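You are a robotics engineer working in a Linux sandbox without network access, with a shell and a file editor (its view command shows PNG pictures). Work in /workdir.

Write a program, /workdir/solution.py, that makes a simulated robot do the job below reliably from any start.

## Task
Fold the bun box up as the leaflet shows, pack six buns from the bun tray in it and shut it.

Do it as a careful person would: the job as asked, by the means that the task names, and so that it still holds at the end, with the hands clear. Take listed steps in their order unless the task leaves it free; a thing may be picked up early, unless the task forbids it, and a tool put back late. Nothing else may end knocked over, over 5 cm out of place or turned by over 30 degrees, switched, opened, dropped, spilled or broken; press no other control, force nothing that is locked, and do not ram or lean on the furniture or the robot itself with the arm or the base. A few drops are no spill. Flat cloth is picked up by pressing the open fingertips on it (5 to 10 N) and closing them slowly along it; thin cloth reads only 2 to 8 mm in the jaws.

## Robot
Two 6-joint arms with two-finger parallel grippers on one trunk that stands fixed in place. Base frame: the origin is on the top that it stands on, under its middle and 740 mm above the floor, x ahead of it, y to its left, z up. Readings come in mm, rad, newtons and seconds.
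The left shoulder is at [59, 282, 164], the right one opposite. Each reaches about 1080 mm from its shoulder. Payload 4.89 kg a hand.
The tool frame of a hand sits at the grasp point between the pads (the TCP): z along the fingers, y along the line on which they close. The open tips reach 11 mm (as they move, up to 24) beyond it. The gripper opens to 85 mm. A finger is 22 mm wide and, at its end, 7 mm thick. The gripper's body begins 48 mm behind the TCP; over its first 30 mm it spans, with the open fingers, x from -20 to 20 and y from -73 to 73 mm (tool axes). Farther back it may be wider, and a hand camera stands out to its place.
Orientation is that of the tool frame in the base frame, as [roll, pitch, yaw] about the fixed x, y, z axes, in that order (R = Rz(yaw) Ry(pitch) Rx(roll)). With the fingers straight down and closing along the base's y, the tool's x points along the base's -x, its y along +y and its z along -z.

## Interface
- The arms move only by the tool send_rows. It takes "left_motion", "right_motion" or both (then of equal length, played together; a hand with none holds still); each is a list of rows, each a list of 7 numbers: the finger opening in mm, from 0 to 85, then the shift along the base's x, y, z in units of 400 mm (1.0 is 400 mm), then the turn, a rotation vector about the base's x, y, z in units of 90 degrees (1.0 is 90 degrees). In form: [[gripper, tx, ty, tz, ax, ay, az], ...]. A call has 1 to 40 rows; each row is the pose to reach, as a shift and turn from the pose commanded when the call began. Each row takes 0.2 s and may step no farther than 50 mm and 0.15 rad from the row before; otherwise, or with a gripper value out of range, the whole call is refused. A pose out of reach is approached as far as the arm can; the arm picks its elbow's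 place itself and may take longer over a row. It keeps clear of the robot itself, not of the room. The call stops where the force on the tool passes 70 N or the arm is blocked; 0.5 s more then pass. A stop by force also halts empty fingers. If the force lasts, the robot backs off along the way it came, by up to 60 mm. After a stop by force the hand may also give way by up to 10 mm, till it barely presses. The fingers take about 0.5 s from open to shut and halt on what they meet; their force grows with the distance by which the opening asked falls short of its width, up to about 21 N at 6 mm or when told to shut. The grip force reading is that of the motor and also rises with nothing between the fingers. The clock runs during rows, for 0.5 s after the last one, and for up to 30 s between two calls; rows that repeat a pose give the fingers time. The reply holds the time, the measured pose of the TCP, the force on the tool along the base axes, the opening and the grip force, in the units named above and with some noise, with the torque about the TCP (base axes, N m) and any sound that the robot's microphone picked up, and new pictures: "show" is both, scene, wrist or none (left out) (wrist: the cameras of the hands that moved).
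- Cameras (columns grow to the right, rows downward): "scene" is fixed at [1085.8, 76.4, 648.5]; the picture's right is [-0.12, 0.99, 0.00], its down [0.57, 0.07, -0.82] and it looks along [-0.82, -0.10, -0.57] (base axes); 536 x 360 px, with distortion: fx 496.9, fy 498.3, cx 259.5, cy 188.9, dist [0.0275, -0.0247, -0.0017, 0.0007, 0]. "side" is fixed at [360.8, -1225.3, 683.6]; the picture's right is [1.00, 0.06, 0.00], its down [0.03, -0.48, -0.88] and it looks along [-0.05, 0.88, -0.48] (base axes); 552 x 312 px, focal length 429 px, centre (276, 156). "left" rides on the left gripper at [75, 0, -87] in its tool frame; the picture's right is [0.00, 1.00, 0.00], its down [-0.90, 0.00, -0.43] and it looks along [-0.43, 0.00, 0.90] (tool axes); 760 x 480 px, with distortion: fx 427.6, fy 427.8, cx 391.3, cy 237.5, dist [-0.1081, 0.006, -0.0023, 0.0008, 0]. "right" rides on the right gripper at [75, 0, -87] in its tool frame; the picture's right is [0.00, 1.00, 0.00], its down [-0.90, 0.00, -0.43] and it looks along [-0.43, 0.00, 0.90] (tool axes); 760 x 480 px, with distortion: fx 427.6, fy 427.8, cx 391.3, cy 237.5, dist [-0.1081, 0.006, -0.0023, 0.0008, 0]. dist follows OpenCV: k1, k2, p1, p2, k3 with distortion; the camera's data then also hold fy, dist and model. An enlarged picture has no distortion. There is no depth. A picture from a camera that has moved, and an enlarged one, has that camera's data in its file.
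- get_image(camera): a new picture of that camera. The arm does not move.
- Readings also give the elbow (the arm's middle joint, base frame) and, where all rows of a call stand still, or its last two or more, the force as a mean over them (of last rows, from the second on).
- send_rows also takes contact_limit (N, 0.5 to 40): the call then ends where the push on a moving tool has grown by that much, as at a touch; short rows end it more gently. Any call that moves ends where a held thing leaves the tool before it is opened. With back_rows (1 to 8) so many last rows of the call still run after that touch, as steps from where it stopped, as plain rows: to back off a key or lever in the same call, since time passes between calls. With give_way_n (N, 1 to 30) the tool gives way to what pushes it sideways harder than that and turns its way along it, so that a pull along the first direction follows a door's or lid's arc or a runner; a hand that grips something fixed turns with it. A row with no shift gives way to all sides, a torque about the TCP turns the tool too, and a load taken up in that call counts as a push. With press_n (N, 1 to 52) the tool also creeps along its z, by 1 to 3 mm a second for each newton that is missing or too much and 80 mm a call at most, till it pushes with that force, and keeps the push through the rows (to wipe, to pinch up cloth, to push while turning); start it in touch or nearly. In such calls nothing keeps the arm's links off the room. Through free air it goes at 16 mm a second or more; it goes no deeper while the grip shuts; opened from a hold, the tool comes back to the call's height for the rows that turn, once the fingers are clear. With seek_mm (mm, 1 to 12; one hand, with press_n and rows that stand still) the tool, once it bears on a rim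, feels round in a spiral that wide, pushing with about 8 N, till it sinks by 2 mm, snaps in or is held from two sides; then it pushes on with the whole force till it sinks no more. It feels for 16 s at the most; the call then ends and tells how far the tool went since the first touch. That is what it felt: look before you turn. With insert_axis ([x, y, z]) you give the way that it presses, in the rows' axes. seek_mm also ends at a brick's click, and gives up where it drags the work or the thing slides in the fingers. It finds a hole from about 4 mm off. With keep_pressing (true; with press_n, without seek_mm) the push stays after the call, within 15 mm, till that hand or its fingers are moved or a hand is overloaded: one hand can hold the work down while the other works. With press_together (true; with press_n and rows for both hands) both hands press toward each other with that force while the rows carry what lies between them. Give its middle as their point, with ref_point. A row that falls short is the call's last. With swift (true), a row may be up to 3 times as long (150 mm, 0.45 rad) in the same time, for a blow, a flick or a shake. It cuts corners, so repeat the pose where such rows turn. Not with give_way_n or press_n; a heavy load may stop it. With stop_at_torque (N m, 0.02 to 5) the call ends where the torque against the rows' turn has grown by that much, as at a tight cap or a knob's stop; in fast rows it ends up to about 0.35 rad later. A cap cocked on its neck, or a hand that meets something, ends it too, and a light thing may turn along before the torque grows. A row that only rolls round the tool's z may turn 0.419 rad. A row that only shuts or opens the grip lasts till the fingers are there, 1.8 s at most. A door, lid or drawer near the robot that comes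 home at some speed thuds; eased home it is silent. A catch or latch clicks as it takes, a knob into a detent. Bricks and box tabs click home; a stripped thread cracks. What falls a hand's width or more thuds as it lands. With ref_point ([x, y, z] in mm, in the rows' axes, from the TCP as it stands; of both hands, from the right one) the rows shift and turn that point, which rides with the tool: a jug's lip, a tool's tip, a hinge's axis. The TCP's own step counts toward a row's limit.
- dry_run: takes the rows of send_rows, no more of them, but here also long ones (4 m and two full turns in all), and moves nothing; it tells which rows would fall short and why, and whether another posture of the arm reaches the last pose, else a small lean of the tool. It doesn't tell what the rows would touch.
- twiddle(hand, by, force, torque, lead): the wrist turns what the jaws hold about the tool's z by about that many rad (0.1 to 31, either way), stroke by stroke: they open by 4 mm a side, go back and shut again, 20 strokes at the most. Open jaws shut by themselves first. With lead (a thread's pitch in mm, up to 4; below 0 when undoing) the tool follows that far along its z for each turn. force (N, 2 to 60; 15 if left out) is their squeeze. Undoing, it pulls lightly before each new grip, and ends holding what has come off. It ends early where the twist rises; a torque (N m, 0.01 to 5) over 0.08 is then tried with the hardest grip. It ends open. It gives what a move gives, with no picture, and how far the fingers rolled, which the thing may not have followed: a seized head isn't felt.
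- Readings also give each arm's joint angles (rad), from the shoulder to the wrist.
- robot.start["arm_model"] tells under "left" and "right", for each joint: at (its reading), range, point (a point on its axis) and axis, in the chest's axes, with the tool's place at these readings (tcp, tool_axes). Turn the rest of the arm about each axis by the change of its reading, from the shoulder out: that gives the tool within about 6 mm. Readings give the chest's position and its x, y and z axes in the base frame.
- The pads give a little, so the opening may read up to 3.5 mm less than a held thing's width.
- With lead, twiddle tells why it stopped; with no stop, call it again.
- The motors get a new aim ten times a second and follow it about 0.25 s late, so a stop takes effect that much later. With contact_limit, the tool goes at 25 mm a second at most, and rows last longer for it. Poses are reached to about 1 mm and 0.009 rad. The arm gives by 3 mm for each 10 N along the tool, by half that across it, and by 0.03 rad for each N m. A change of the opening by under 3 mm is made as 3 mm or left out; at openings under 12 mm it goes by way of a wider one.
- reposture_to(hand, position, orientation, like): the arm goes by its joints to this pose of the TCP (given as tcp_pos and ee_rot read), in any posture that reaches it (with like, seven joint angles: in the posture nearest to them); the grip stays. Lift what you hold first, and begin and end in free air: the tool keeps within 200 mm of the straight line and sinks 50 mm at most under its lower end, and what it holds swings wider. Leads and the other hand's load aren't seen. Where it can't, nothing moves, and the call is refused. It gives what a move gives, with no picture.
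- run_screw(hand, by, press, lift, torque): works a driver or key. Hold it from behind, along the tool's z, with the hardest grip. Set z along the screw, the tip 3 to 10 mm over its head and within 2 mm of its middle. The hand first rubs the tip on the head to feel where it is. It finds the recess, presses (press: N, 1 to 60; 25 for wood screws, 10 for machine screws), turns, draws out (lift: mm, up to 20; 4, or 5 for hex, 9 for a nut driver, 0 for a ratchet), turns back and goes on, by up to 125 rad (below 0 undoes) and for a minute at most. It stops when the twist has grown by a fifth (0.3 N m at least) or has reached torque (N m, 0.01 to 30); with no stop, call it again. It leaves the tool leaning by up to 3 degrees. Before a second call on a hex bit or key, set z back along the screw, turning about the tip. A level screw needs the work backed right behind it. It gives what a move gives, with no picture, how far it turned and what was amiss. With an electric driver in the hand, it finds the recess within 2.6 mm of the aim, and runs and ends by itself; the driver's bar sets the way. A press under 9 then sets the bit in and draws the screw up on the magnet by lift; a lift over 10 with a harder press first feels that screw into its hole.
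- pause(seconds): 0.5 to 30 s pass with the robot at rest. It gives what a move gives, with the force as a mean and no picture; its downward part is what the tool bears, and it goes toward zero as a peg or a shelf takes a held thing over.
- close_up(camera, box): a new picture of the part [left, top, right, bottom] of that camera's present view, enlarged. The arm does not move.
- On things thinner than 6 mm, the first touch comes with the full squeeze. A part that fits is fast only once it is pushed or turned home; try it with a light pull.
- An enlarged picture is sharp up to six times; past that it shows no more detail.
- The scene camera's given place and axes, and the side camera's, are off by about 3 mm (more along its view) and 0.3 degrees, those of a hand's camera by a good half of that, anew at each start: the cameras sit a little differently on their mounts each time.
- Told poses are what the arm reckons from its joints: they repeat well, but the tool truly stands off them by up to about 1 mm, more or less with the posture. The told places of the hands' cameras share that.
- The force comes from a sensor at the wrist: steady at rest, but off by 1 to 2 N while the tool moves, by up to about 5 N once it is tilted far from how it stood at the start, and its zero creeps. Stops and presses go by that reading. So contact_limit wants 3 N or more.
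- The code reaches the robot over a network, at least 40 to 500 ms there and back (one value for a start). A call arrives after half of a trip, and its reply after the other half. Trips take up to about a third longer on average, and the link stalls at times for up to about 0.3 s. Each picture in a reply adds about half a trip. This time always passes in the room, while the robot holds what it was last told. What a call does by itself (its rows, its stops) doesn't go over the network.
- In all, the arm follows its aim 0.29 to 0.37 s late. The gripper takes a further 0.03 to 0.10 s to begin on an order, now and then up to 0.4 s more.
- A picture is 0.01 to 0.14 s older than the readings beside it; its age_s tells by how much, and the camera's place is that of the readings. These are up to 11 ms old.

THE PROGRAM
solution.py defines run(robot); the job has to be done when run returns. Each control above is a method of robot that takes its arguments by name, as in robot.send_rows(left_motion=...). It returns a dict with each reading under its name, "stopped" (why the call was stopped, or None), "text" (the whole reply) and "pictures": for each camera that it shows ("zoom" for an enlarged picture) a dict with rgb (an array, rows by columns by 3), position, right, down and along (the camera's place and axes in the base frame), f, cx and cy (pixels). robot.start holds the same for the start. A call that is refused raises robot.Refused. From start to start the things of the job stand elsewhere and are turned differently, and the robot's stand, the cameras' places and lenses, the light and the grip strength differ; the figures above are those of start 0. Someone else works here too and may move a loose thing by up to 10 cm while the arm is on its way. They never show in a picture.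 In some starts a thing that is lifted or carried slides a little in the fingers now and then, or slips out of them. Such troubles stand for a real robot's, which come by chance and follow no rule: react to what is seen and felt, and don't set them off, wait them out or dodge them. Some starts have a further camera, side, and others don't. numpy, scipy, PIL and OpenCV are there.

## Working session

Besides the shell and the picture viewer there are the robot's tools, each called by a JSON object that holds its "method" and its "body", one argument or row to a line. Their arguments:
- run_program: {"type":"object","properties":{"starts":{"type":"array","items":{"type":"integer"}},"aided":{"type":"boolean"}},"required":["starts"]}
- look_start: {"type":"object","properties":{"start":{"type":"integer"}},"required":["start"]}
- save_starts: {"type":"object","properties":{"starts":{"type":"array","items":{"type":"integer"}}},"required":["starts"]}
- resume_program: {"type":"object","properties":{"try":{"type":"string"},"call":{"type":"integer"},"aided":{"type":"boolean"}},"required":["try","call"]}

Start 0 reads:
clock: 0.0
left_tcp_pos: [513.3, 282.4, 272.4]
left_ee_rot: [3.141, 0.002, 3.141]
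left_force: [0.0, 0.0, 0.0]
left_ft_torque: [0.0, 0.0, 0.0]
left_finger_gap: 85.3
left_finger_force: 0.1
left_joint angles: [0.009, -0.073, 0.0, 1.833, 1.761, 1.571, 0.009]
left_elbow: [29.0, 413.0, 588.1]
right_tcp_pos: [553.6, -236.3, 314.6]
right_ee_rot: [3.14, 0.0, 3.141]
right_force: [0.0, 0.0, 0.0]
right_ft_torque: [0.0, 0.0, 0.0]
right_finger_gap: 85.3
right_finger_force: 0.0
right_joint angles: [0.099, 0.044, 0.0, 1.609, 1.653, 1.569, 0.099]
right_elbow: [78.0, -410.8, 588.9]
chest position: [-0.1, 0.2, 164.2]
chest axes: [[1.0, -0.0002, 0.0], [0.0002, 1.0, 0.0], [0.0, 0.0, 1.0]]
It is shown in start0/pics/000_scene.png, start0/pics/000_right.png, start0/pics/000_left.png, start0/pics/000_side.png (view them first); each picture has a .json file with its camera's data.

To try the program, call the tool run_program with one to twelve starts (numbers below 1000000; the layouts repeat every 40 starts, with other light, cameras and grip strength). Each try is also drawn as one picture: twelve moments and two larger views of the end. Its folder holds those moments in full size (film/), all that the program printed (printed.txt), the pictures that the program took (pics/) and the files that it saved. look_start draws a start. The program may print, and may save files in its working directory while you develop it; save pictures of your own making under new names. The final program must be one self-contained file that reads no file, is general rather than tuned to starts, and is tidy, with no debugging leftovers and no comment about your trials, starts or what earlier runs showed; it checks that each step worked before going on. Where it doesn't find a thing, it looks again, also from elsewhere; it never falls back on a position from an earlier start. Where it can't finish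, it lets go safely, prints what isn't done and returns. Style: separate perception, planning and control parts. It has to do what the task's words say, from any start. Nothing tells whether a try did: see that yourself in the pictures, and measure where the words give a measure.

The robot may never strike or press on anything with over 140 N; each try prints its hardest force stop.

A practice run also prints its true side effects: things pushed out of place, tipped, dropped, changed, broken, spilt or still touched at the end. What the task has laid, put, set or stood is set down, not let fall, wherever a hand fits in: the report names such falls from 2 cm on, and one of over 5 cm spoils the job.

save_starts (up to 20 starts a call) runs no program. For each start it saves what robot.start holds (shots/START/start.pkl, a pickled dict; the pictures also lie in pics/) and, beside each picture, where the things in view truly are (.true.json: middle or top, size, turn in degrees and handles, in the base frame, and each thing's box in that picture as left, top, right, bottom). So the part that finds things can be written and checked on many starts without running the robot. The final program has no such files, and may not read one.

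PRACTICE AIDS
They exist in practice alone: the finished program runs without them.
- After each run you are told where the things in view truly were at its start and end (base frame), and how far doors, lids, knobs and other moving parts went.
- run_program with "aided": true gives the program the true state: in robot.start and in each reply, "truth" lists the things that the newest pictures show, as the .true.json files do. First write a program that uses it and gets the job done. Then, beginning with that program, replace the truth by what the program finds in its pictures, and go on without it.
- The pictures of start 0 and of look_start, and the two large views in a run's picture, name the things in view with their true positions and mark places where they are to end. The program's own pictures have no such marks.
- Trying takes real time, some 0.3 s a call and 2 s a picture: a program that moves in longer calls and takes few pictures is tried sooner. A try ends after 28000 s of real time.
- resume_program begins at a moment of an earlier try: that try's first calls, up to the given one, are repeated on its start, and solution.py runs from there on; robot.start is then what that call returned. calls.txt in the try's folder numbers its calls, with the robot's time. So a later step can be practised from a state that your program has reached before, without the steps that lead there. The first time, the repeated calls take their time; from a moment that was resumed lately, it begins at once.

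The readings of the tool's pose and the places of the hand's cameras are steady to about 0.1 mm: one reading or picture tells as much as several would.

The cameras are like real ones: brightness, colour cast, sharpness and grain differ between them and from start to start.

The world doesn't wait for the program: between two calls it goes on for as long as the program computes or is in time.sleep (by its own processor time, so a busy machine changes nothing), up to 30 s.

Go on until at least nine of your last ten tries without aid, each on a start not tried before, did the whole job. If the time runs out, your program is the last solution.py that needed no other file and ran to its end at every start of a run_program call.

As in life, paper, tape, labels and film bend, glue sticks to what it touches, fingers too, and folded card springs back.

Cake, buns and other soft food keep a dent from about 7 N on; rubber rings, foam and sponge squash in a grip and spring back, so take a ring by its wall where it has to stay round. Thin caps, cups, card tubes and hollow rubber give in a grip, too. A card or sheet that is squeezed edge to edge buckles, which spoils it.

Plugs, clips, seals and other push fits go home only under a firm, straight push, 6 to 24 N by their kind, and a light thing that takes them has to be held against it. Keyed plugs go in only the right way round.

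```bash
cd /workdir; ls -laR . | head -50; cat start0/pics/*.json; nproc; free -g; python3 -V
```

```text
.:
total 16
drwxr-xr-x  4 agent agent 4096 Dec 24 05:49 .
drwxr-xr-x 22 root  root  4096 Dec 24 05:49 ..
drwxr-xr-x  2 agent agent 4096 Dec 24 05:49 pics
drwxr-xr-x  3 agent agent 4096 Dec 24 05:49 start0

./pics:
total 8
drwxr-xr-x 2 agent agent 4096 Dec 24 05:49 .
drwxr-xr-x 4 agent agent 4096 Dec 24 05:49 ..

./start0:
total 12
drwxr-xr-x 3 agent agent 4096 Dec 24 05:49 .
drwxr-xr-x 4 agent agent 4096 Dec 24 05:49 ..
drwxr-xr-x 2 agent agent 4096 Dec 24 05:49 pics

./start0/pics:
total 1532
drwxr-xr-x 2 agent agent   4096 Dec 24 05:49 .
drwxr-xr-x 3 agent agent   4096 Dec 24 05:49 ..
-rw-r--r-- 1 agent agent    270 Jan  1  1970 000_left.json
-rw-r--r-- 1 agent agent 534283 Jan  1  1970 000_left.png
-rw-r--r-- 1 agent agent    271 Jan  1  1970 000_right.json
-rw-r--r-- 1 agent agent 411511 Jan  1  1970 000_right.png
-rw-r--r-- 1 agent agent    273 Jan  1  1970 000_scene.json
-rw-r--r-- 1 agent agent 300414 Jan  1  1970 000_scene.png
-rw-r--r-- 1 agent agent    195 Jan  1  1970 000_side.json
-rw-r--r-- 1 agent agent 289192 Jan  1  1970 000_side.png
{"position": [438.1, 282.3, 359.5], "right": [0.0003, 1.0, 0.0012], "down": [0.9027, -0.0007, 0.4304], "along": [0.4304, 0.0009, -0.9027], "f": 427.6, "cx": 391.3, "cy": 237.5, "fy": 427.8, "dist": [-0.1081, 0.006, -0.0023, 0.0008, 0], "model": "radial", "age_s": 0.031}{"position": [478.2, -236.4, 401.9], "right": [0.0015, 1.0, 0.0021], "down": [0.9031, -0.0023, 0.4295], "along": [0.4295, 0.0012, -0.9031], "f": 427.6, "cx": 391.3, "cy": 237.5, "fy": 427.8, "dist": [-0.1081, 0.006, -0.0023, 0.0008, 0], "model": "radial", "age_s": 0.042}{"position": [1085.8, 76.4, 648.5], "right": [-0.1209, 0.9927, 0.0], "down": [0.5654, 0.0688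, -0.822], "along": [-0.8159, -0.0994, -0.5695], "f": 496.9, "cx": 259.5, "cy": 188.9, "fy": 498.3, "dist": [0.0275, -0.0247, -0.0017, 0.0007, 0], "model": "radial", "age_s": 0.047}{"position": [360.8, -1225.3, 683.6], "right": [0.9982, 0.0604, 0.0], "down": [0.0288, -0.4764, -0.8787], "along": [-0.053, 0.8771, -0.4773], "f": 428.6, "cx": 276.0, "cy": 156.0, "age_s": 0.046}2
               total        used        free      shared  buff/cache   available
Mem:               3           0           3           0           0           3
Swap:              0           0           0
Python 3.13.15
```

View /workdir/start0/pics/000_scene.png

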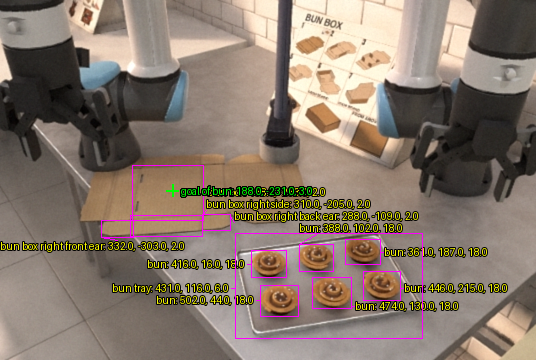

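View /workdir/start0/pics/000_right.png

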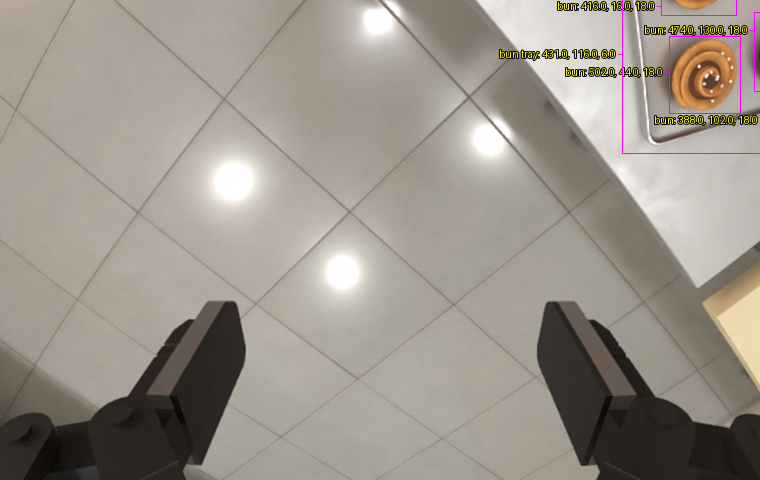

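View /workdir/start0/pics/000_left.png

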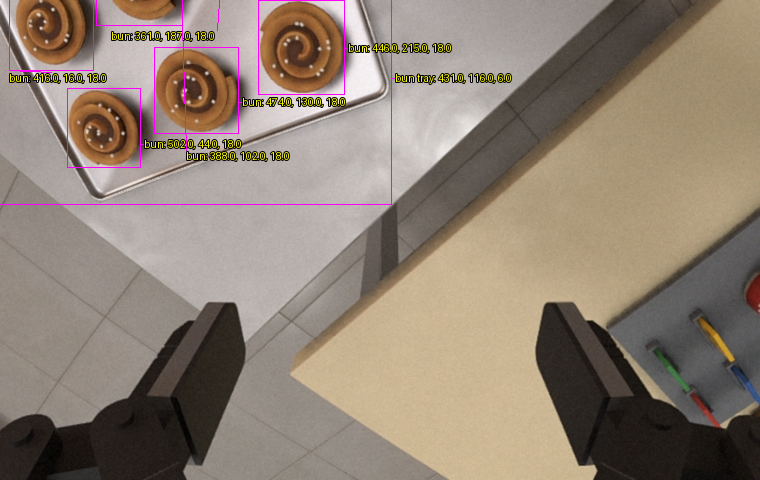

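View /workdir/start0/pics/000_side.png

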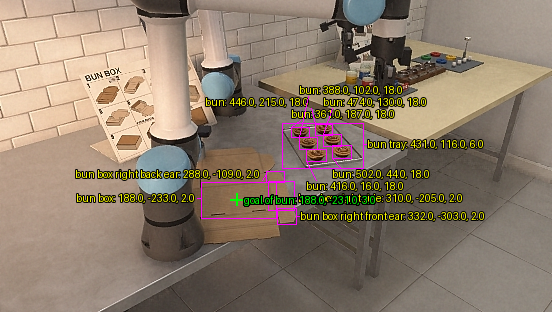

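{"method": "save_starts", "body": {
  "starts": [0,1,2,3,4,5,6,7,8,9,10,11,12,13,14,15,16,17,18,19]
}}

```text
shots/0: start.pkl, pics/000_scene.true.json, pics/000_right.true.json, pics/000_left.true.json, pics/000_side.true.json
shots/1: start.pkl, pics/000_scene.true.json, pics/000_right.true.json, pics/000_left.true.json, pics/000_side.true.json
shots/2: start.pkl, pics/000_scene.true.json, pics/000_right.true.json, pics/000_left.true.json, pics/000_side.true.json
shots/3: start.pkl, pics/000_scene.true.json, pics/000_right.true.json, pics/000_left.true.json, pics/000_side.true.json
shots/4: start.pkl, pics/000_scene.true.json, pics/000_right.true.json, pics/000_left.true.json, pics/000_side.true.json
shots/5: start.pkl, pics/000_scene.true.json, pics/000_right.true.json, pics/000_left.true.json, pics/000_side.true.json
shots/6: start.pkl, pics/000_scene.true.json, pics/000_right.true.json, pics/000_left.true.json, pics/000_side.true.json
shots/7: start.pkl, pics/000_scene.true.json, pics/000_right.true.json, pics/000_left.true.json, pics/000_side.true.json
shots/8: start.pkl, pics/000_scene.true.json, pics/000_right.true.json, pics/000_left.true.json, pics/000_side.true.json
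shots/9: start.pkl, pics/000_scene.true.json, pics/000_right.true.json, pics/000_left.true.json, pics/000_side.true.json
shots/10: start.pkl, pics/000_scene.true.json, pics/000_right.true.json, pics/000_left.true.json, pics/000_side.true.json
shots/11: start.pkl, pics/000_scene.true.json, pics/000_right.true.json, pics/000_left.true.json, pics/000_side.true.json
shots/12: start.pkl, pics/000_scene.true.json, pics/000_right.true.json, pics/000_left.true.json, pics/000_side.true.json
shots/13: start.pkl, pics/000_scene.true.json, pics/000_right.true.json, pics/000_left.true.json, pics/000_side.true.json
shots/14: start.pkl, pics/000_scene.true.json, pics/000_right.true.json, pics/000_left.true.json, pics/000_side.true.json
shots/15: start.pkl, pics/000_scene.true.json, pics/000_right.true.json, pics/000_left.true.json, pics/000_side.true.json
shots/16: start.pkl, pics/000_scene.true.json, pics/000_right.true.json, pics/000_left.true.json, pics/000_side.true.json
shots/17: start.pkl, pics/000_scene.true.json, pics/000_right.true.json, pics/000_left.true.json, pics/000_side.true.json
shots/18: start.pkl, pics/000_scene.true.json, pics/000_right.true.json, pics/000_left.true.json, pics/000_side.true.json
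shots/19: start.pkl, pics/000_scene.true.json, pics/000_right.true.json, pics/000_left.true.json, pics/000_side.true.json
```

```bash
cd /workdir; ls shots shots/0 shots/0/*; cat shots/0/pics/*scene*.true.json; python3 -c "
import pickle
d=pickle.load(open('shots/0/start.pkl','rb'))
for k,v in d.items():
    if k!='pictures': print(k, v)
print({k:list(v.keys()) for k,v in d['pictures'].items()})
"
```

```text
shots/0/start.pkl

shots:
0
1
10
11
12
13
14
15
16
17
18
19
2
3
4
5
6
7
8
9

shots/0:
pics
start.pkl

shots/0/pics:
000_left.json
000_left.png
000_left.true.json
000_right.json
000_right.png
000_right.true.json
000_scene.json
000_scene.png
000_scene.true.json
000_side.json
000_side.png
000_side.true.json
{"time_s": 0.0, "things": [{"name": "bun box", "centre": [188.0, -233.0, 2.0], "size": [198.0, 148.0, 3.0], "yaw": 13.0, "tilt": 0, "foot_top_z": [0.0, 3.0], "box": [132, 165, 203, 220]}, {"name": "bun", "centre": [361.0, 187.0, 18.0], "size": [52.0, 52.0, 28.0], "yaw": -74.0, "tilt": 0, "foot_top_z": [4.0, 33.0], "box": [345, 239, 380, 264]}, {"name": "bun box inside", "top": [188.0, -231.0, 3.0], "size": [171.0, 111.0], "yaw": 13.0}, {"name": "bun", "centre": [502.0, 44.0, 18.0], "size": [52.0, 52.0, 28.0], "yaw": 85.0, "tilt": 0, "foot_top_z": [4.0, 33.0], "box": [260, 285, 298, 316]}, {"name": "bun", "centre": [416.0, 16.0, 18.0], "size": [52.0, 52.0, 28.0], "yaw": 18.0, "tilt": 0, "foot_top_z": [4.0, 33.0], "box": [251, 250, 286, 277]}, {"name": "bun", "centre": [474.0, 130.0, 18.0], "size": [52.0, 52.0, 28.0], "yaw": -141.0, "tilt": 0, "foot_top_z": [4.0, 33.0], "box": [312, 277, 351, 308]}, {"name": "bun", "centre": [446.0, 215.0, 18.0], "size": [52.0, 52.0, 28.0], "yaw": -7.0, "tilt": 0, "foot_top_z": [4.0, 33.0], "box": [363, 271, 400, 300]}, {"name": "bun",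 "centre": [388.0, 102.0, 18.0], "size": [52.0, 52.0, 28.0], "yaw": 152.0, "tilt": 0, "foot_top_z": [4.0, 33.0], "box": [299, 244, 333, 271]}, {"name": "bun tray", "centre": [431.0, 116.0, 6.0], "size": [200.0, 290.0, 12.0], "yaw": 18.0, "tilt": 0, "foot_top_z": [0.0, 12.0], "box": [235, 233, 422, 338]}, {"name": "bun box right front ear", "centre": [332.0, -303.0, 2.0], "handles": [[333.0, -326.0, 2.0]], "moves": "turns", "axis": [-0.98, -0.22, 0.0], "pivot": [326.0, -274.0, 2.0], "now": -0.0, "shut_open": [90.0, 0.0], "box": [101, 220, 133, 237]}, {"name": "bun box right side", "centre": [310.0, -205.0, 2.0], "moves": "turns", "axis": [0.22, -0.98, 0.0], "pivot": [285.0, -211.0, 2.0], "now": 0.0, "shut_open": [90.0, 0.0], "box": [130, 215, 202, 236]}, {"name": "bun box right back ear", "centre": [288.0, -109.0, 2.0], "handles": [[279.0, -88.0, 2.0]], "moves": "turns", "axis": [0.98, 0.22, 0.0], "pivot": [295.0, -136.0, 2.0], "now": 0.0, "shut_open": [90.0, 0.0], "box": [202, 214, 230, 230]}]}stopped None
text clock: 0.0
left_tcp_pos: [513.3, 282.4, 272.4]
left_ee_rot: [3.141, 0.002, 3.141]
left_force: [0.0, 0.0, 0.0]
left_ft_torque: [0.0, 0.0, 0.0]
left_finger_gap: 85.3
left_finger_force: 0.1
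left_joint angles: [0.009, -0.073, 0.0, 1.833, 1.761, 1.571, 0.009]
left_elbow: [29.0, 413.0, 588.1]
right_tcp_pos: [553.6, -236.3, 314.6]
right_ee_rot: [3.14, 0.0, 3.141]
right_force: [0.0, 0.0, 0.0]
right_ft_torque: [0.0, 0.0, 0.0]
right_finger_gap: 85.3
right_finger_force: 0.0
right_joint angles: [0.099, 0.044, 0.0, 1.609, 1.653, 1.569, 0.099]
right_elbow: [78.0, -410.8, 588.9]
chest position: [-0.1, 0.2, 164.2]
chest axes: [[1.0, -0.0002, 0.0], [0.0002, 1.0, 0.0], [0.0, 0.0, 1.0]]
clock 0.0
left_tcp_pos [513.3, 282.4, 272.4]
left_ee_rot [3.141, 0.002, 3.141]
left_force [0.0, 0.0, 0.0]
left_ft_torque [0.0, 0.0, 0.0]
left_finger_gap 85.3
left_finger_force 0.1
left_joint angles [0.009, -0.073, 0.0, 1.833, 1.761, 1.571, 0.009]
left_elbow [29.0, 413.0, 588.1]
right_tcp_pos [553.6, -236.3, 314.6]
right_ee_rot [3.14, 0.0, 3.141]
right_force [0.0, 0.0, 0.0]
right_ft_torque [0.0, 0.0, 0.0]
right_finger_gap 85.3
right_finger_force 0.0
right_joint angles [0.099, 0.044, 0.0, 1.609, 1.653, 1.569, 0.099]
right_elbow [78.0, -410.8, 588.9]
chest position [-0.1, 0.2, 164.2]
chest axes [[1.0, -0.0002, 0.0], [0.0002, 1.0, 0.0], [0.0, 0.0, 1.0]]
arm_model {'left': {'at': [0.0082, -0.07278, 0.0, 1.83225, 1.76069, 1.57115, 0.00925], 'range': [[-2.96706, 2.96706], [-1.65806, 1.95477], [0.0, 0.0], [0.03491, 2.86234], [-1.15192, 4.76475], [-2.96706, 2.96706], [-3.05433, 3.05433]], 'point': [[60.0, 420.0, 0.0], [58.9, 282.0, 0.0], [58.9, 282.0, 0.0], [29.0, 413.3, 423.9], [414.1, 410.1, 350.4], [413.0, 283.1, 350.4], [513.1, 282.4, 250.5]], 'axis': [[0.0, 0.0, -1.0], [0.0081, 1.0, 0.0], [0.0, 0.0, 0.0], [0.0081, 1.0, 0.0], [-0.0081, -1.0, 0.0], [1.0, -0.0081, 0.0011], [-0.0011, -0.0004, 1.0]], 'slides': [False, False, False, False, False, False, False], 'tcp': [513.3, 282.4, 108.4], 'tool_axes':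 [[-1.0, -0.0011, -0.0011], [-0.0011, 1.0, 0.0004], [0.0011, 0.0004, -1.0]]}, 'right': {'at': [0.09879, 0.04346, 0.0, 1.60937, 1.65318, 1.5694, 0.09931], 'range': [[-2.96706, 2.96706], [-1.65806, 1.95477], [0.0, 0.0], [0.03491, 2.86234], [-1.15192, 4.76475], [-2.96706, 2.96706], [-3.05433, 3.05433]], 'point': [[60.0, -420.0, 0.0], [46.4, -282.7, 0.0], [46.4, -282.7, 0.0], [77.6, -411.2, 424.6], [466.4, -372.7, 392.5], [453.9, -246.3, 392.5], [553.4, -236.3, 292.6]], 'axis': [[0.0, 0.0, 1.0], [-0.0987, 0.9951, 0.0], [0.0, 0.0, 0.0], [-0.0987, 0.9951, 0.0], [0.0987, -0.9951, 0.0], [-0.9951, -0.0987, -0.0004], [0.0002, 0.0014, -1.0]], 'slides': [False, False, False, False, False, False, False], 'tcp': [553.5, -236.1, 150.5], 'tool_axes': [[-1.0, 0.0005, -0.0002], [0.0005, 1.0, 0.0014], [0.0002, 0.0014, -1.0]]}}
{'scene': ['position', 'right', 'down', 'along', 'f', 'cx', 'cy', 'fy', 'dist', 'model', 'age_s', 'rgb'], 'right': ['position', 'right', 'down', 'along', 'f', 'cx', 'cy', 'fy', 'dist', 'model', 'age_s', 'rgb'], 'left': ['position', 'right', 'down', 'along', 'f', 'cx', 'cy', 'fy', 'dist', 'model', 'age_s', 'rgb'], 'side': ['position', 'right', 'down', 'along', 'f', 'cx', 'cy', 'age_s', 'rgb']}
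```

{"method": "save_starts", "body": {
  "starts": [20,21,22,23,24,25,26,27,28,29,30,31,32,33,34,35,36,37,38,39]
}}

```text
shots/20: start.pkl, pics/000_scene.true.json, pics/000_right.true.json, pics/000_left.true.json, pics/000_side.true.json
shots/21: start.pkl, pics/000_scene.true.json, pics/000_right.true.json, pics/000_left.true.json, pics/000_side.true.json
shots/22: start.pkl, pics/000_scene.true.json, pics/000_right.true.json, pics/000_left.true.json, pics/000_side.true.json
shots/23: start.pkl, pics/000_scene.true.json, pics/000_right.true.json, pics/000_left.true.json, pics/000_side.true.json
shots/24: start.pkl, pics/000_scene.true.json, pics/000_right.true.json, pics/000_left.true.json, pics/000_side.true.json
shots/25: start.pkl, pics/000_scene.true.json, pics/000_right.true.json, pics/000_left.true.json, pics/000_side.true.json
shots/26: start.pkl, pics/000_scene.true.json, pics/000_right.true.json, pics/000_left.true.json, pics/000_side.true.json
shots/27: start.pkl, pics/000_scene.true.json, pics/000_right.true.json, pics/000_left.true.json, pics/000_side.true.json
shots/28: start.pkl, pics/000_scene.true.json, pics/000_right.true.json, pics/000_left.true.json, pics/000_side.true.json
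shots/29: start.pkl, pics/000_scene.true.json, pics/000_right.true.json, pics/000_left.true.json, pics/000_side.true.json
shots/30: start.pkl, pics/000_scene.true.json, pics/000_right.true.json, pics/000_left.true.json, pics/000_side.true.json
shots/31: start.pkl, pics/000_scene.true.json, pics/000_right.true.json, pics/000_left.true.json, pics/000_side.true.json
shots/32: start.pkl, pics/000_scene.true.json, pics/000_right.true.json, pics/000_left.true.json, pics/000_side.true.json
shots/33: start.pkl, pics/000_scene.true.json, pics/000_right.true.json, pics/000_left.true.json, pics/000_side.true.json
shots/34: start.pkl, pics/000_scene.true.json, pics/000_right.true.json, pics/000_left.true.json, pics/000_side.true.json
shots/35: start.pkl, pics/000_scene.true.json, pics/000_right.true.json, pics/000_left.true.json, pics/000_side.true.json
shots/36: start.pkl, pics/000_scene.true.json, pics/000_right.true.json, pics/000_left.true.json, pics/000_side.true.json
shots/37: start.pkl, pics/000_scene.true.json, pics/000_right.true.json, pics/000_left.true.json, pics/000_side.true.json
shots/38: start.pkl, pics/000_scene.true.json, pics/000_right.true.json, pics/000_left.true.json, pics/000_side.true.json
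shots/39: start.pkl, pics/000_scene.true.json, pics/000_right.true.json, pics/000_left.true.json, pics/000_side.true.json
```

```bash
cd /workdir; mkdir -p tmp; cat > tmp/mont.py <<'E'
import sys, cv2, numpy as np
def mont(files, out, cols=3, scale=1.0, labels=None):
    ims=[]
    for i,f in enumerate(files):
        im=cv2.imread(f) if isinstance(f,str) else f.copy()
        if scale!=1: im=cv2.resize(im,None,fx=scale,fy=scale,interpolation=cv2.INTER_AREA if scale<1 else cv2.INTER_CUBIC)
        cv2.putText(im,str(labels[i] if labels else i),(4,16),0,0.55,(0,255,255),2)
        ims.append(im)
    H=max(i.shape[0] for i in ims);W=max(i.shape[1] for i in ims)
    rows=(len(ims)+cols-1)//cols
    M=np.zeros((rows*H,cols*W,3),np.uint8)
    for k,im in enumerate(ims):
        M[k//cols*H:k//cols*H+im.shape[0],k%cols*W:k%cols*W+im.shape[1]]=im
    cv2.imwrite(out,M)
if __name__=='__main__':
    fs=sys.argv[4:]
    mont(fs,sys.argv[1],int(sys.argv[2]),float(sys.argv[3]),[f.split('/')[-1][:-4] for f in fs])
E
python3 -c "
import sys; sys.path.insert(0,'tmp')
from mont import mont
mont([f'shots/{i}/pics/000_scene.png' for i in range(12)],'tmp/m.png',3)
import json,glob
for i in range(40):
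    T={}
    for f in glob.glob(f'shots/{i}/pics/*.true.json'):
        for t in json.load(open(f))['things']:
            T[(t['name'],tuple(t.get('centre',t.get('top'))))]=t
    print(i,[ (t['name'],t.get('centre'),t.get('size'),t.get('yaw')) for t in T.values() if t['name'] in('bun box','bun tray')], sum(t['name']=='bun' for t in T.values()), {tuple(t['size']) for t in T.values() if t['name']=='bun'}, {t['name'] for t in T.values() if not t['name'].startswith('bun')})
"
```

```text
0 [('bun box', [188.0, -233.0, 2.0], [198.0, 148.0, 3.0], 13.0), ('bun tray', [431.0, 116.0, 6.0], [200.0, 290.0, 12.0], 18.0)] 6 {(52.0, 52.0, 28.0)} set()
1 [('bun box', [35.0, -210.0, 2.0], [198.0, 148.0, 3.0], 32.0)] 6 {(52.0, 52.0, 28.0)} {'spelt name plate'}
2 [('bun box', [398.0, -159.0, 2.0], [198.0, 148.0, 3.0], 87.0)] 6 {(52.0, 52.0, 28.0)} set()
3 [('bun box', [81.0, -184.0, 2.0], [198.0, 148.0, 3.0], 24.0), ('bun tray', [397.0, 115.0, 6.0], [200.0, 290.0, 12.0], 156.0)] 6 {(52.0, 52.0, 28.0)} set()
4 [('bun box', [113.0, -94.0, 2.0], [198.0, 148.0, 3.0], 51.0), ('bun tray', [399.0, 87.0, 6.0], [200.0, 290.0, 12.0], -114.0)] 6 {(52.0, 52.0, 28.0)} {'barley name plate', 'spelt name plate', 'parts board', 'rye starter jar', 'wheat name plate', 'wheat starter jar'}
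5 [('bun box', [143.0, -253.0, 2.0], [198.0, 148.0, 3.0], 41.0), ('bun tray', [334.0, 94.0, 6.0], [200.0, 290.0, 12.0], -15.0)] 6 {(52.0, 52.0, 28.0)} set()
6 [('bun box', [335.0, -95.0, 2.0], [198.0, 148.0, 3.0], 91.0)] 6 {(52.0, 52.0, 28.0)} set()
7 [('bun box', [225.0, -55.0, 2.0], [198.0, 148.0, 3.0], 27.0), ('bun tray', [472.0, 175.0, 6.0], [200.0, 290.0, 12.0], 172.0)] 6 {(52.0, 52.0, 28.0)} set()
8 [('bun box', [376.0, -179.0, 2.0], [198.0, 148.0, 3.0], 110.0)] 6 {(52.0, 52.0, 28.0)} set()
9 [('bun box', [84.0, -156.0, 2.0], [198.0, 148.0, 3.0], 51.0), ('bun tray', [399.0, 97.0, 6.0], [200.0, 290.0, 12.0], -22.0)] 6 {(52.0, 52.0, 28.0)} set()
10 [('bun box', [143.0, -176.0, 2.0], [198.0, 148.0, 3.0], 38.0), ('bun tray', [323.0, 81.0, 6.0], [200.0, 290.0, 12.0], -122.0)] 6 {(52.0, 52.0, 28.0)} {'spelt name plate'}
11 [('bun box', [60.0, -200.0, 2.0], [198.0, 148.0, 3.0], 25.0), ('bun tray', [361.0, 34.0, 6.0], [200.0, 290.0, 12.0], -23.0)] 6 {(52.0, 52.0, 28.0)} set()
12 [('bun box', [109.0, -226.0, 2.0], [198.0, 148.0, 3.0], 38.0), ('bun tray', [332.0, 134.0, 6.0], [200.0, 290.0, 12.0], -73.0)] 6 {(52.0, 52.0, 28.0)} {'wheat name plate', 'spelt name plate', 'rye starter jar'}
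13 [('bun box', [89.0, -204.0, 2.0], [198.0, 148.0, 3.0], 61.0), ('bun tray', [403.0, 72.0, 6.0], [200.0, 290.0, 12.0], 111.0)] 6 {(52.0, 52.0, 28.0)} set()
14 [('bun box', [153.0, -260.0, 2.0], [198.0, 148.0, 3.0], 53.0), ('bun tray', [349.0, 73.0, 6.0], [200.0, 290.0, 12.0], 33.0)] 6 {(52.0, 52.0, 28.0)} set()
15 [('bun box', [67.0, -194.0, 2.0], [198.0, 148.0, 3.0], 72.0), ('bun tray', [308.0, 86.0, 6.0], [200.0, 290.0, 12.0], -175.0)] 6 {(52.0, 52.0, 28.0)} {'wheat name plate', 'spelt name plate'}
16 [('bun box', [18.0, -211.0, 2.0], [198.0, 148.0, 3.0], 33.0), ('bun tray', [280.0, 84.0, 6.0], [200.0, 290.0, 12.0], 138.0)] 6 {(52.0, 52.0, 28.0)} set()
17 [('bun box', [204.0, -125.0, 2.0], [198.0, 148.0, 3.0], 73.0)] 5 {(52.0, 52.0, 28.0)} set()
18 [('bun box', [207.0, -122.0, 2.0], [198.0, 148.0, 3.0], 128.0), ('bun tray', [351.0, 251.0, 6.0], [200.0, 290.0, 12.0], -162.0)] 6 {(52.0, 52.0, 28.0)} set()
19 [('bun box', [110.0, -208.0, 2.0], [198.0, 148.0, 3.0], 22.0), ('bun tray', [369.0, 125.0, 6.0], [200.0, 290.0, 12.0], 109.0)] 6 {(52.0, 52.0, 28.0)} set()
20 [('bun box', [110.0, -238.0, 2.0], [198.0, 148.0, 3.0], 41.0), ('bun tray', [279.0, 60.0, 6.0], [200.0, 290.0, 12.0], 172.0)] 6 {(52.0, 52.0, 28.0)} set()
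21 [('bun box', [267.0, -155.0, 2.0], [198.0, 148.0, 3.0], 34.0), ('bun tray', [483.0, 147.0, 6.0], [200.0, 290.0, 12.0], -18.0)] 6 {(52.0, 52.0, 28.0)} set()
22 [('bun box', [311.0, 159.0, 2.0], [198.0, 148.0, 3.0], 121.0)] 6 {(52.0, 52.0, 28.0)} {'spelt name plate', 'parts board', 'rye starter jar', 'wheat name plate', 'wheat starter jar'}
23 [('bun box', [248.0, -155.0, 2.0], [198.0, 148.0, 3.0], 15.0), ('bun tray', [455.0, 155.0, 6.0], [200.0, 290.0, 12.0], -124.0)] 6 {(52.0, 52.0, 28.0)} set()
24 [('bun box', [85.0, -190.0, 2.0], [198.0, 148.0, 3.0], 17.0)] 6 {(52.0, 52.0, 28.0)} {'barley name plate', 'rye name plate', 'spelt starter jar', 'spelt name plate', 'parts board', 'rye starter jar', 'wheat name plate', 'wheat starter jar'}
25 [('bun box', [183.0, -227.0, 2.0], [198.0, 148.0, 3.0], -63.0), ('bun tray', [382.0, -495.0, 6.0], [200.0, 290.0, 12.0], -100.0)] 6 {(52.0, 52.0, 28.0)} set()
26 [('bun box', [160.0, -134.0, 2.0], [198.0, 148.0, 3.0], 54.0)] 6 {(52.0, 52.0, 28.0)} {'wheat name plate', 'rye name plate', 'spelt name plate', 'rye starter jar'}
27 [('bun box', [159.0, -59.0, 2.0], [198.0, 148.0, 3.0], 34.0), ('bun tray', [432.0, 213.0, 6.0], [200.0, 290.0, 12.0], 113.0)] 6 {(52.0, 52.0, 28.0)} {'wheat name plate'}
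28 [('bun box', [91.0, -153.0, 2.0], [198.0, 148.0, 3.0], 22.0), ('bun tray', [354.0, 125.0, 6.0], [200.0, 290.0, 12.0], 5.0)] 6 {(52.0, 52.0, 28.0)} {'wheat name plate', 'spelt name plate', 'rye starter jar'}
29 [('bun box', [272.0, -176.0, 2.0], [198.0, 148.0, 3.0], 124.0), ('bun tray', [259.0, 243.0, 6.0], [200.0, 290.0, 12.0], -170.0)] 6 {(52.0, 52.0, 28.0)} set()
30 [('bun box', [181.0, -159.0, 2.0], [198.0, 148.0, 3.0], 53.0), ('bun tray', [434.0, 177.0, 6.0], [200.0, 290.0, 12.0], -22.0)] 6 {(52.0, 52.0, 28.0)} {'rye starter jar'}
31 [('bun box', [178.0, -215.0, 2.0], [198.0, 148.0, 3.0], 44.0), ('bun tray', [335.0, 109.0, 6.0], [200.0, 290.0, 12.0], 166.0)] 6 {(52.0, 52.0, 28.0)} {'wheat name plate', 'spelt name plate', 'rye starter jar'}
32 [('bun box', [133.0, -208.0, 2.0], [198.0, 148.0, 3.0], 82.0)] 6 {(52.0, 52.0, 28.0)} {'wheat name plate', 'spelt name plate'}
33 [('bun box', [131.0, -138.0, 2.0], [198.0, 148.0, 3.0], 26.0)] 6 {(52.0, 52.0, 28.0)} {'barley name plate', 'rye name plate', 'spelt name plate', 'parts board', 'rye starter jar', 'wheat name plate'}
34 [('bun box', [126.0, -254.0, 2.0], [198.0, 148.0, 3.0], 45.0), ('bun tray', [343.0, 39.0, 6.0], [200.0, 290.0, 12.0], 129.0)] 6 {(52.0, 52.0, 28.0)} set()
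35 [('bun box', [206.0, -168.0, 2.0], [198.0, 148.0, 3.0], 119.0), ('bun tray', [266.0, 208.0, 6.0], [200.0, 290.0, 12.0], 13.0)] 6 {(52.0, 52.0, 28.0)} set()
36 [('bun box', [262.0, -109.0, 2.0], [198.0, 148.0, 3.0], 92.0)] 6 {(52.0, 52.0, 28.0)} set()
37 [('bun box', [13.0, 164.0, 2.0], [198.0, 148.0, 3.0], -93.0), ('bun tray', [188.0, -183.0, 6.0], [200.0, 290.0, 12.0], 100.0)] 6 {(52.0, 52.0, 28.0)} {'wheat name plate', 'parts board', 'wheat starter jar', 'rye starter jar'}
38 [('bun box', [157.0, -137.0, 2.0], [198.0, 148.0, 3.0], 68.0), ('bun tray', [417.0, 140.0, 6.0], [200.0, 290.0, 12.0], -112.0)] 6 {(52.0, 52.0, 28.0)} {'wheat name plate', 'parts board', 'wheat starter jar', 'rye starter jar'}
39 [('bun box', [207.0, -158.0, 2.0], [198.0, 148.0, 3.0], 45.0), ('bun tray', [382.0, 137.0, 6.0], [200.0, 290.0, 12.0], 75.0)] 6 {(52.0, 52.0, 28.0)} set()
```

View /workdir/tmp/m.png

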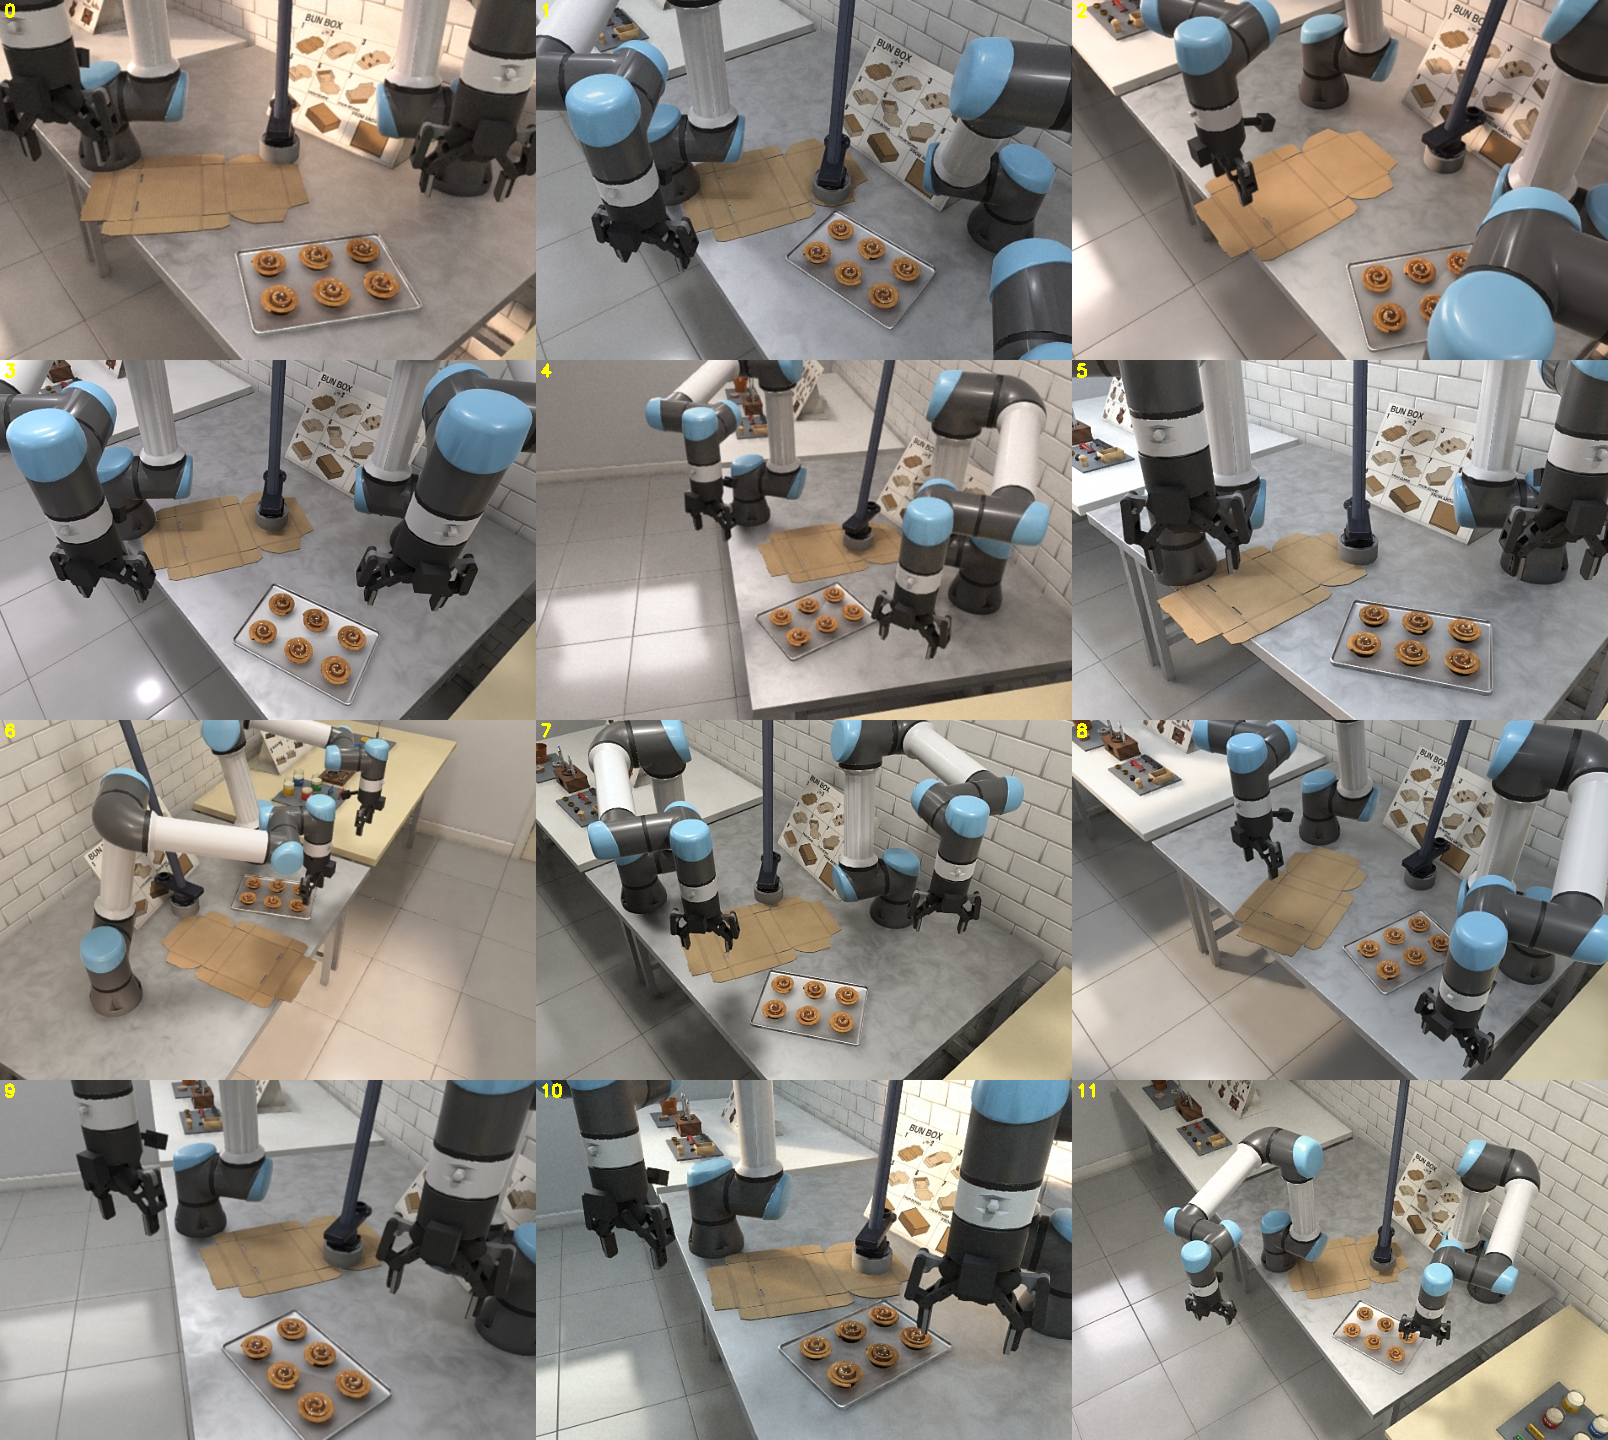

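```bash
cd /workdir; python3 -c "
import sys; sys.path.insert(0,'tmp')
from mont import mont
mont([f'shots/{i}/pics/000_scene.png' for i in range(12,26)],'tmp/m.png',4,0.9,list(range(12,26)))
mont([f'shots/{i}/pics/000_scene.png' for i in range(26,40)],'tmp/m2.png',4,0.9,list(range(26,40)))
"
cat > solution.py <<'E'
import numpy as np
def run(robot):
    print(dir(robot))
    r=robot.close_up(camera='scene', box=[290,0,420,170])
    print(r['text'])
    r=robot.close_up(camera='scene', box=[70,140,320,250])
    r=robot.close_up(camera='side', box=[75,55,185,165])
    r=robot.close_up(camera='side', box=[170,135,310,255])
    r=robot.close_up(camera='scene', box=[240,90,330,180])
E
```

```text
(no output)
```

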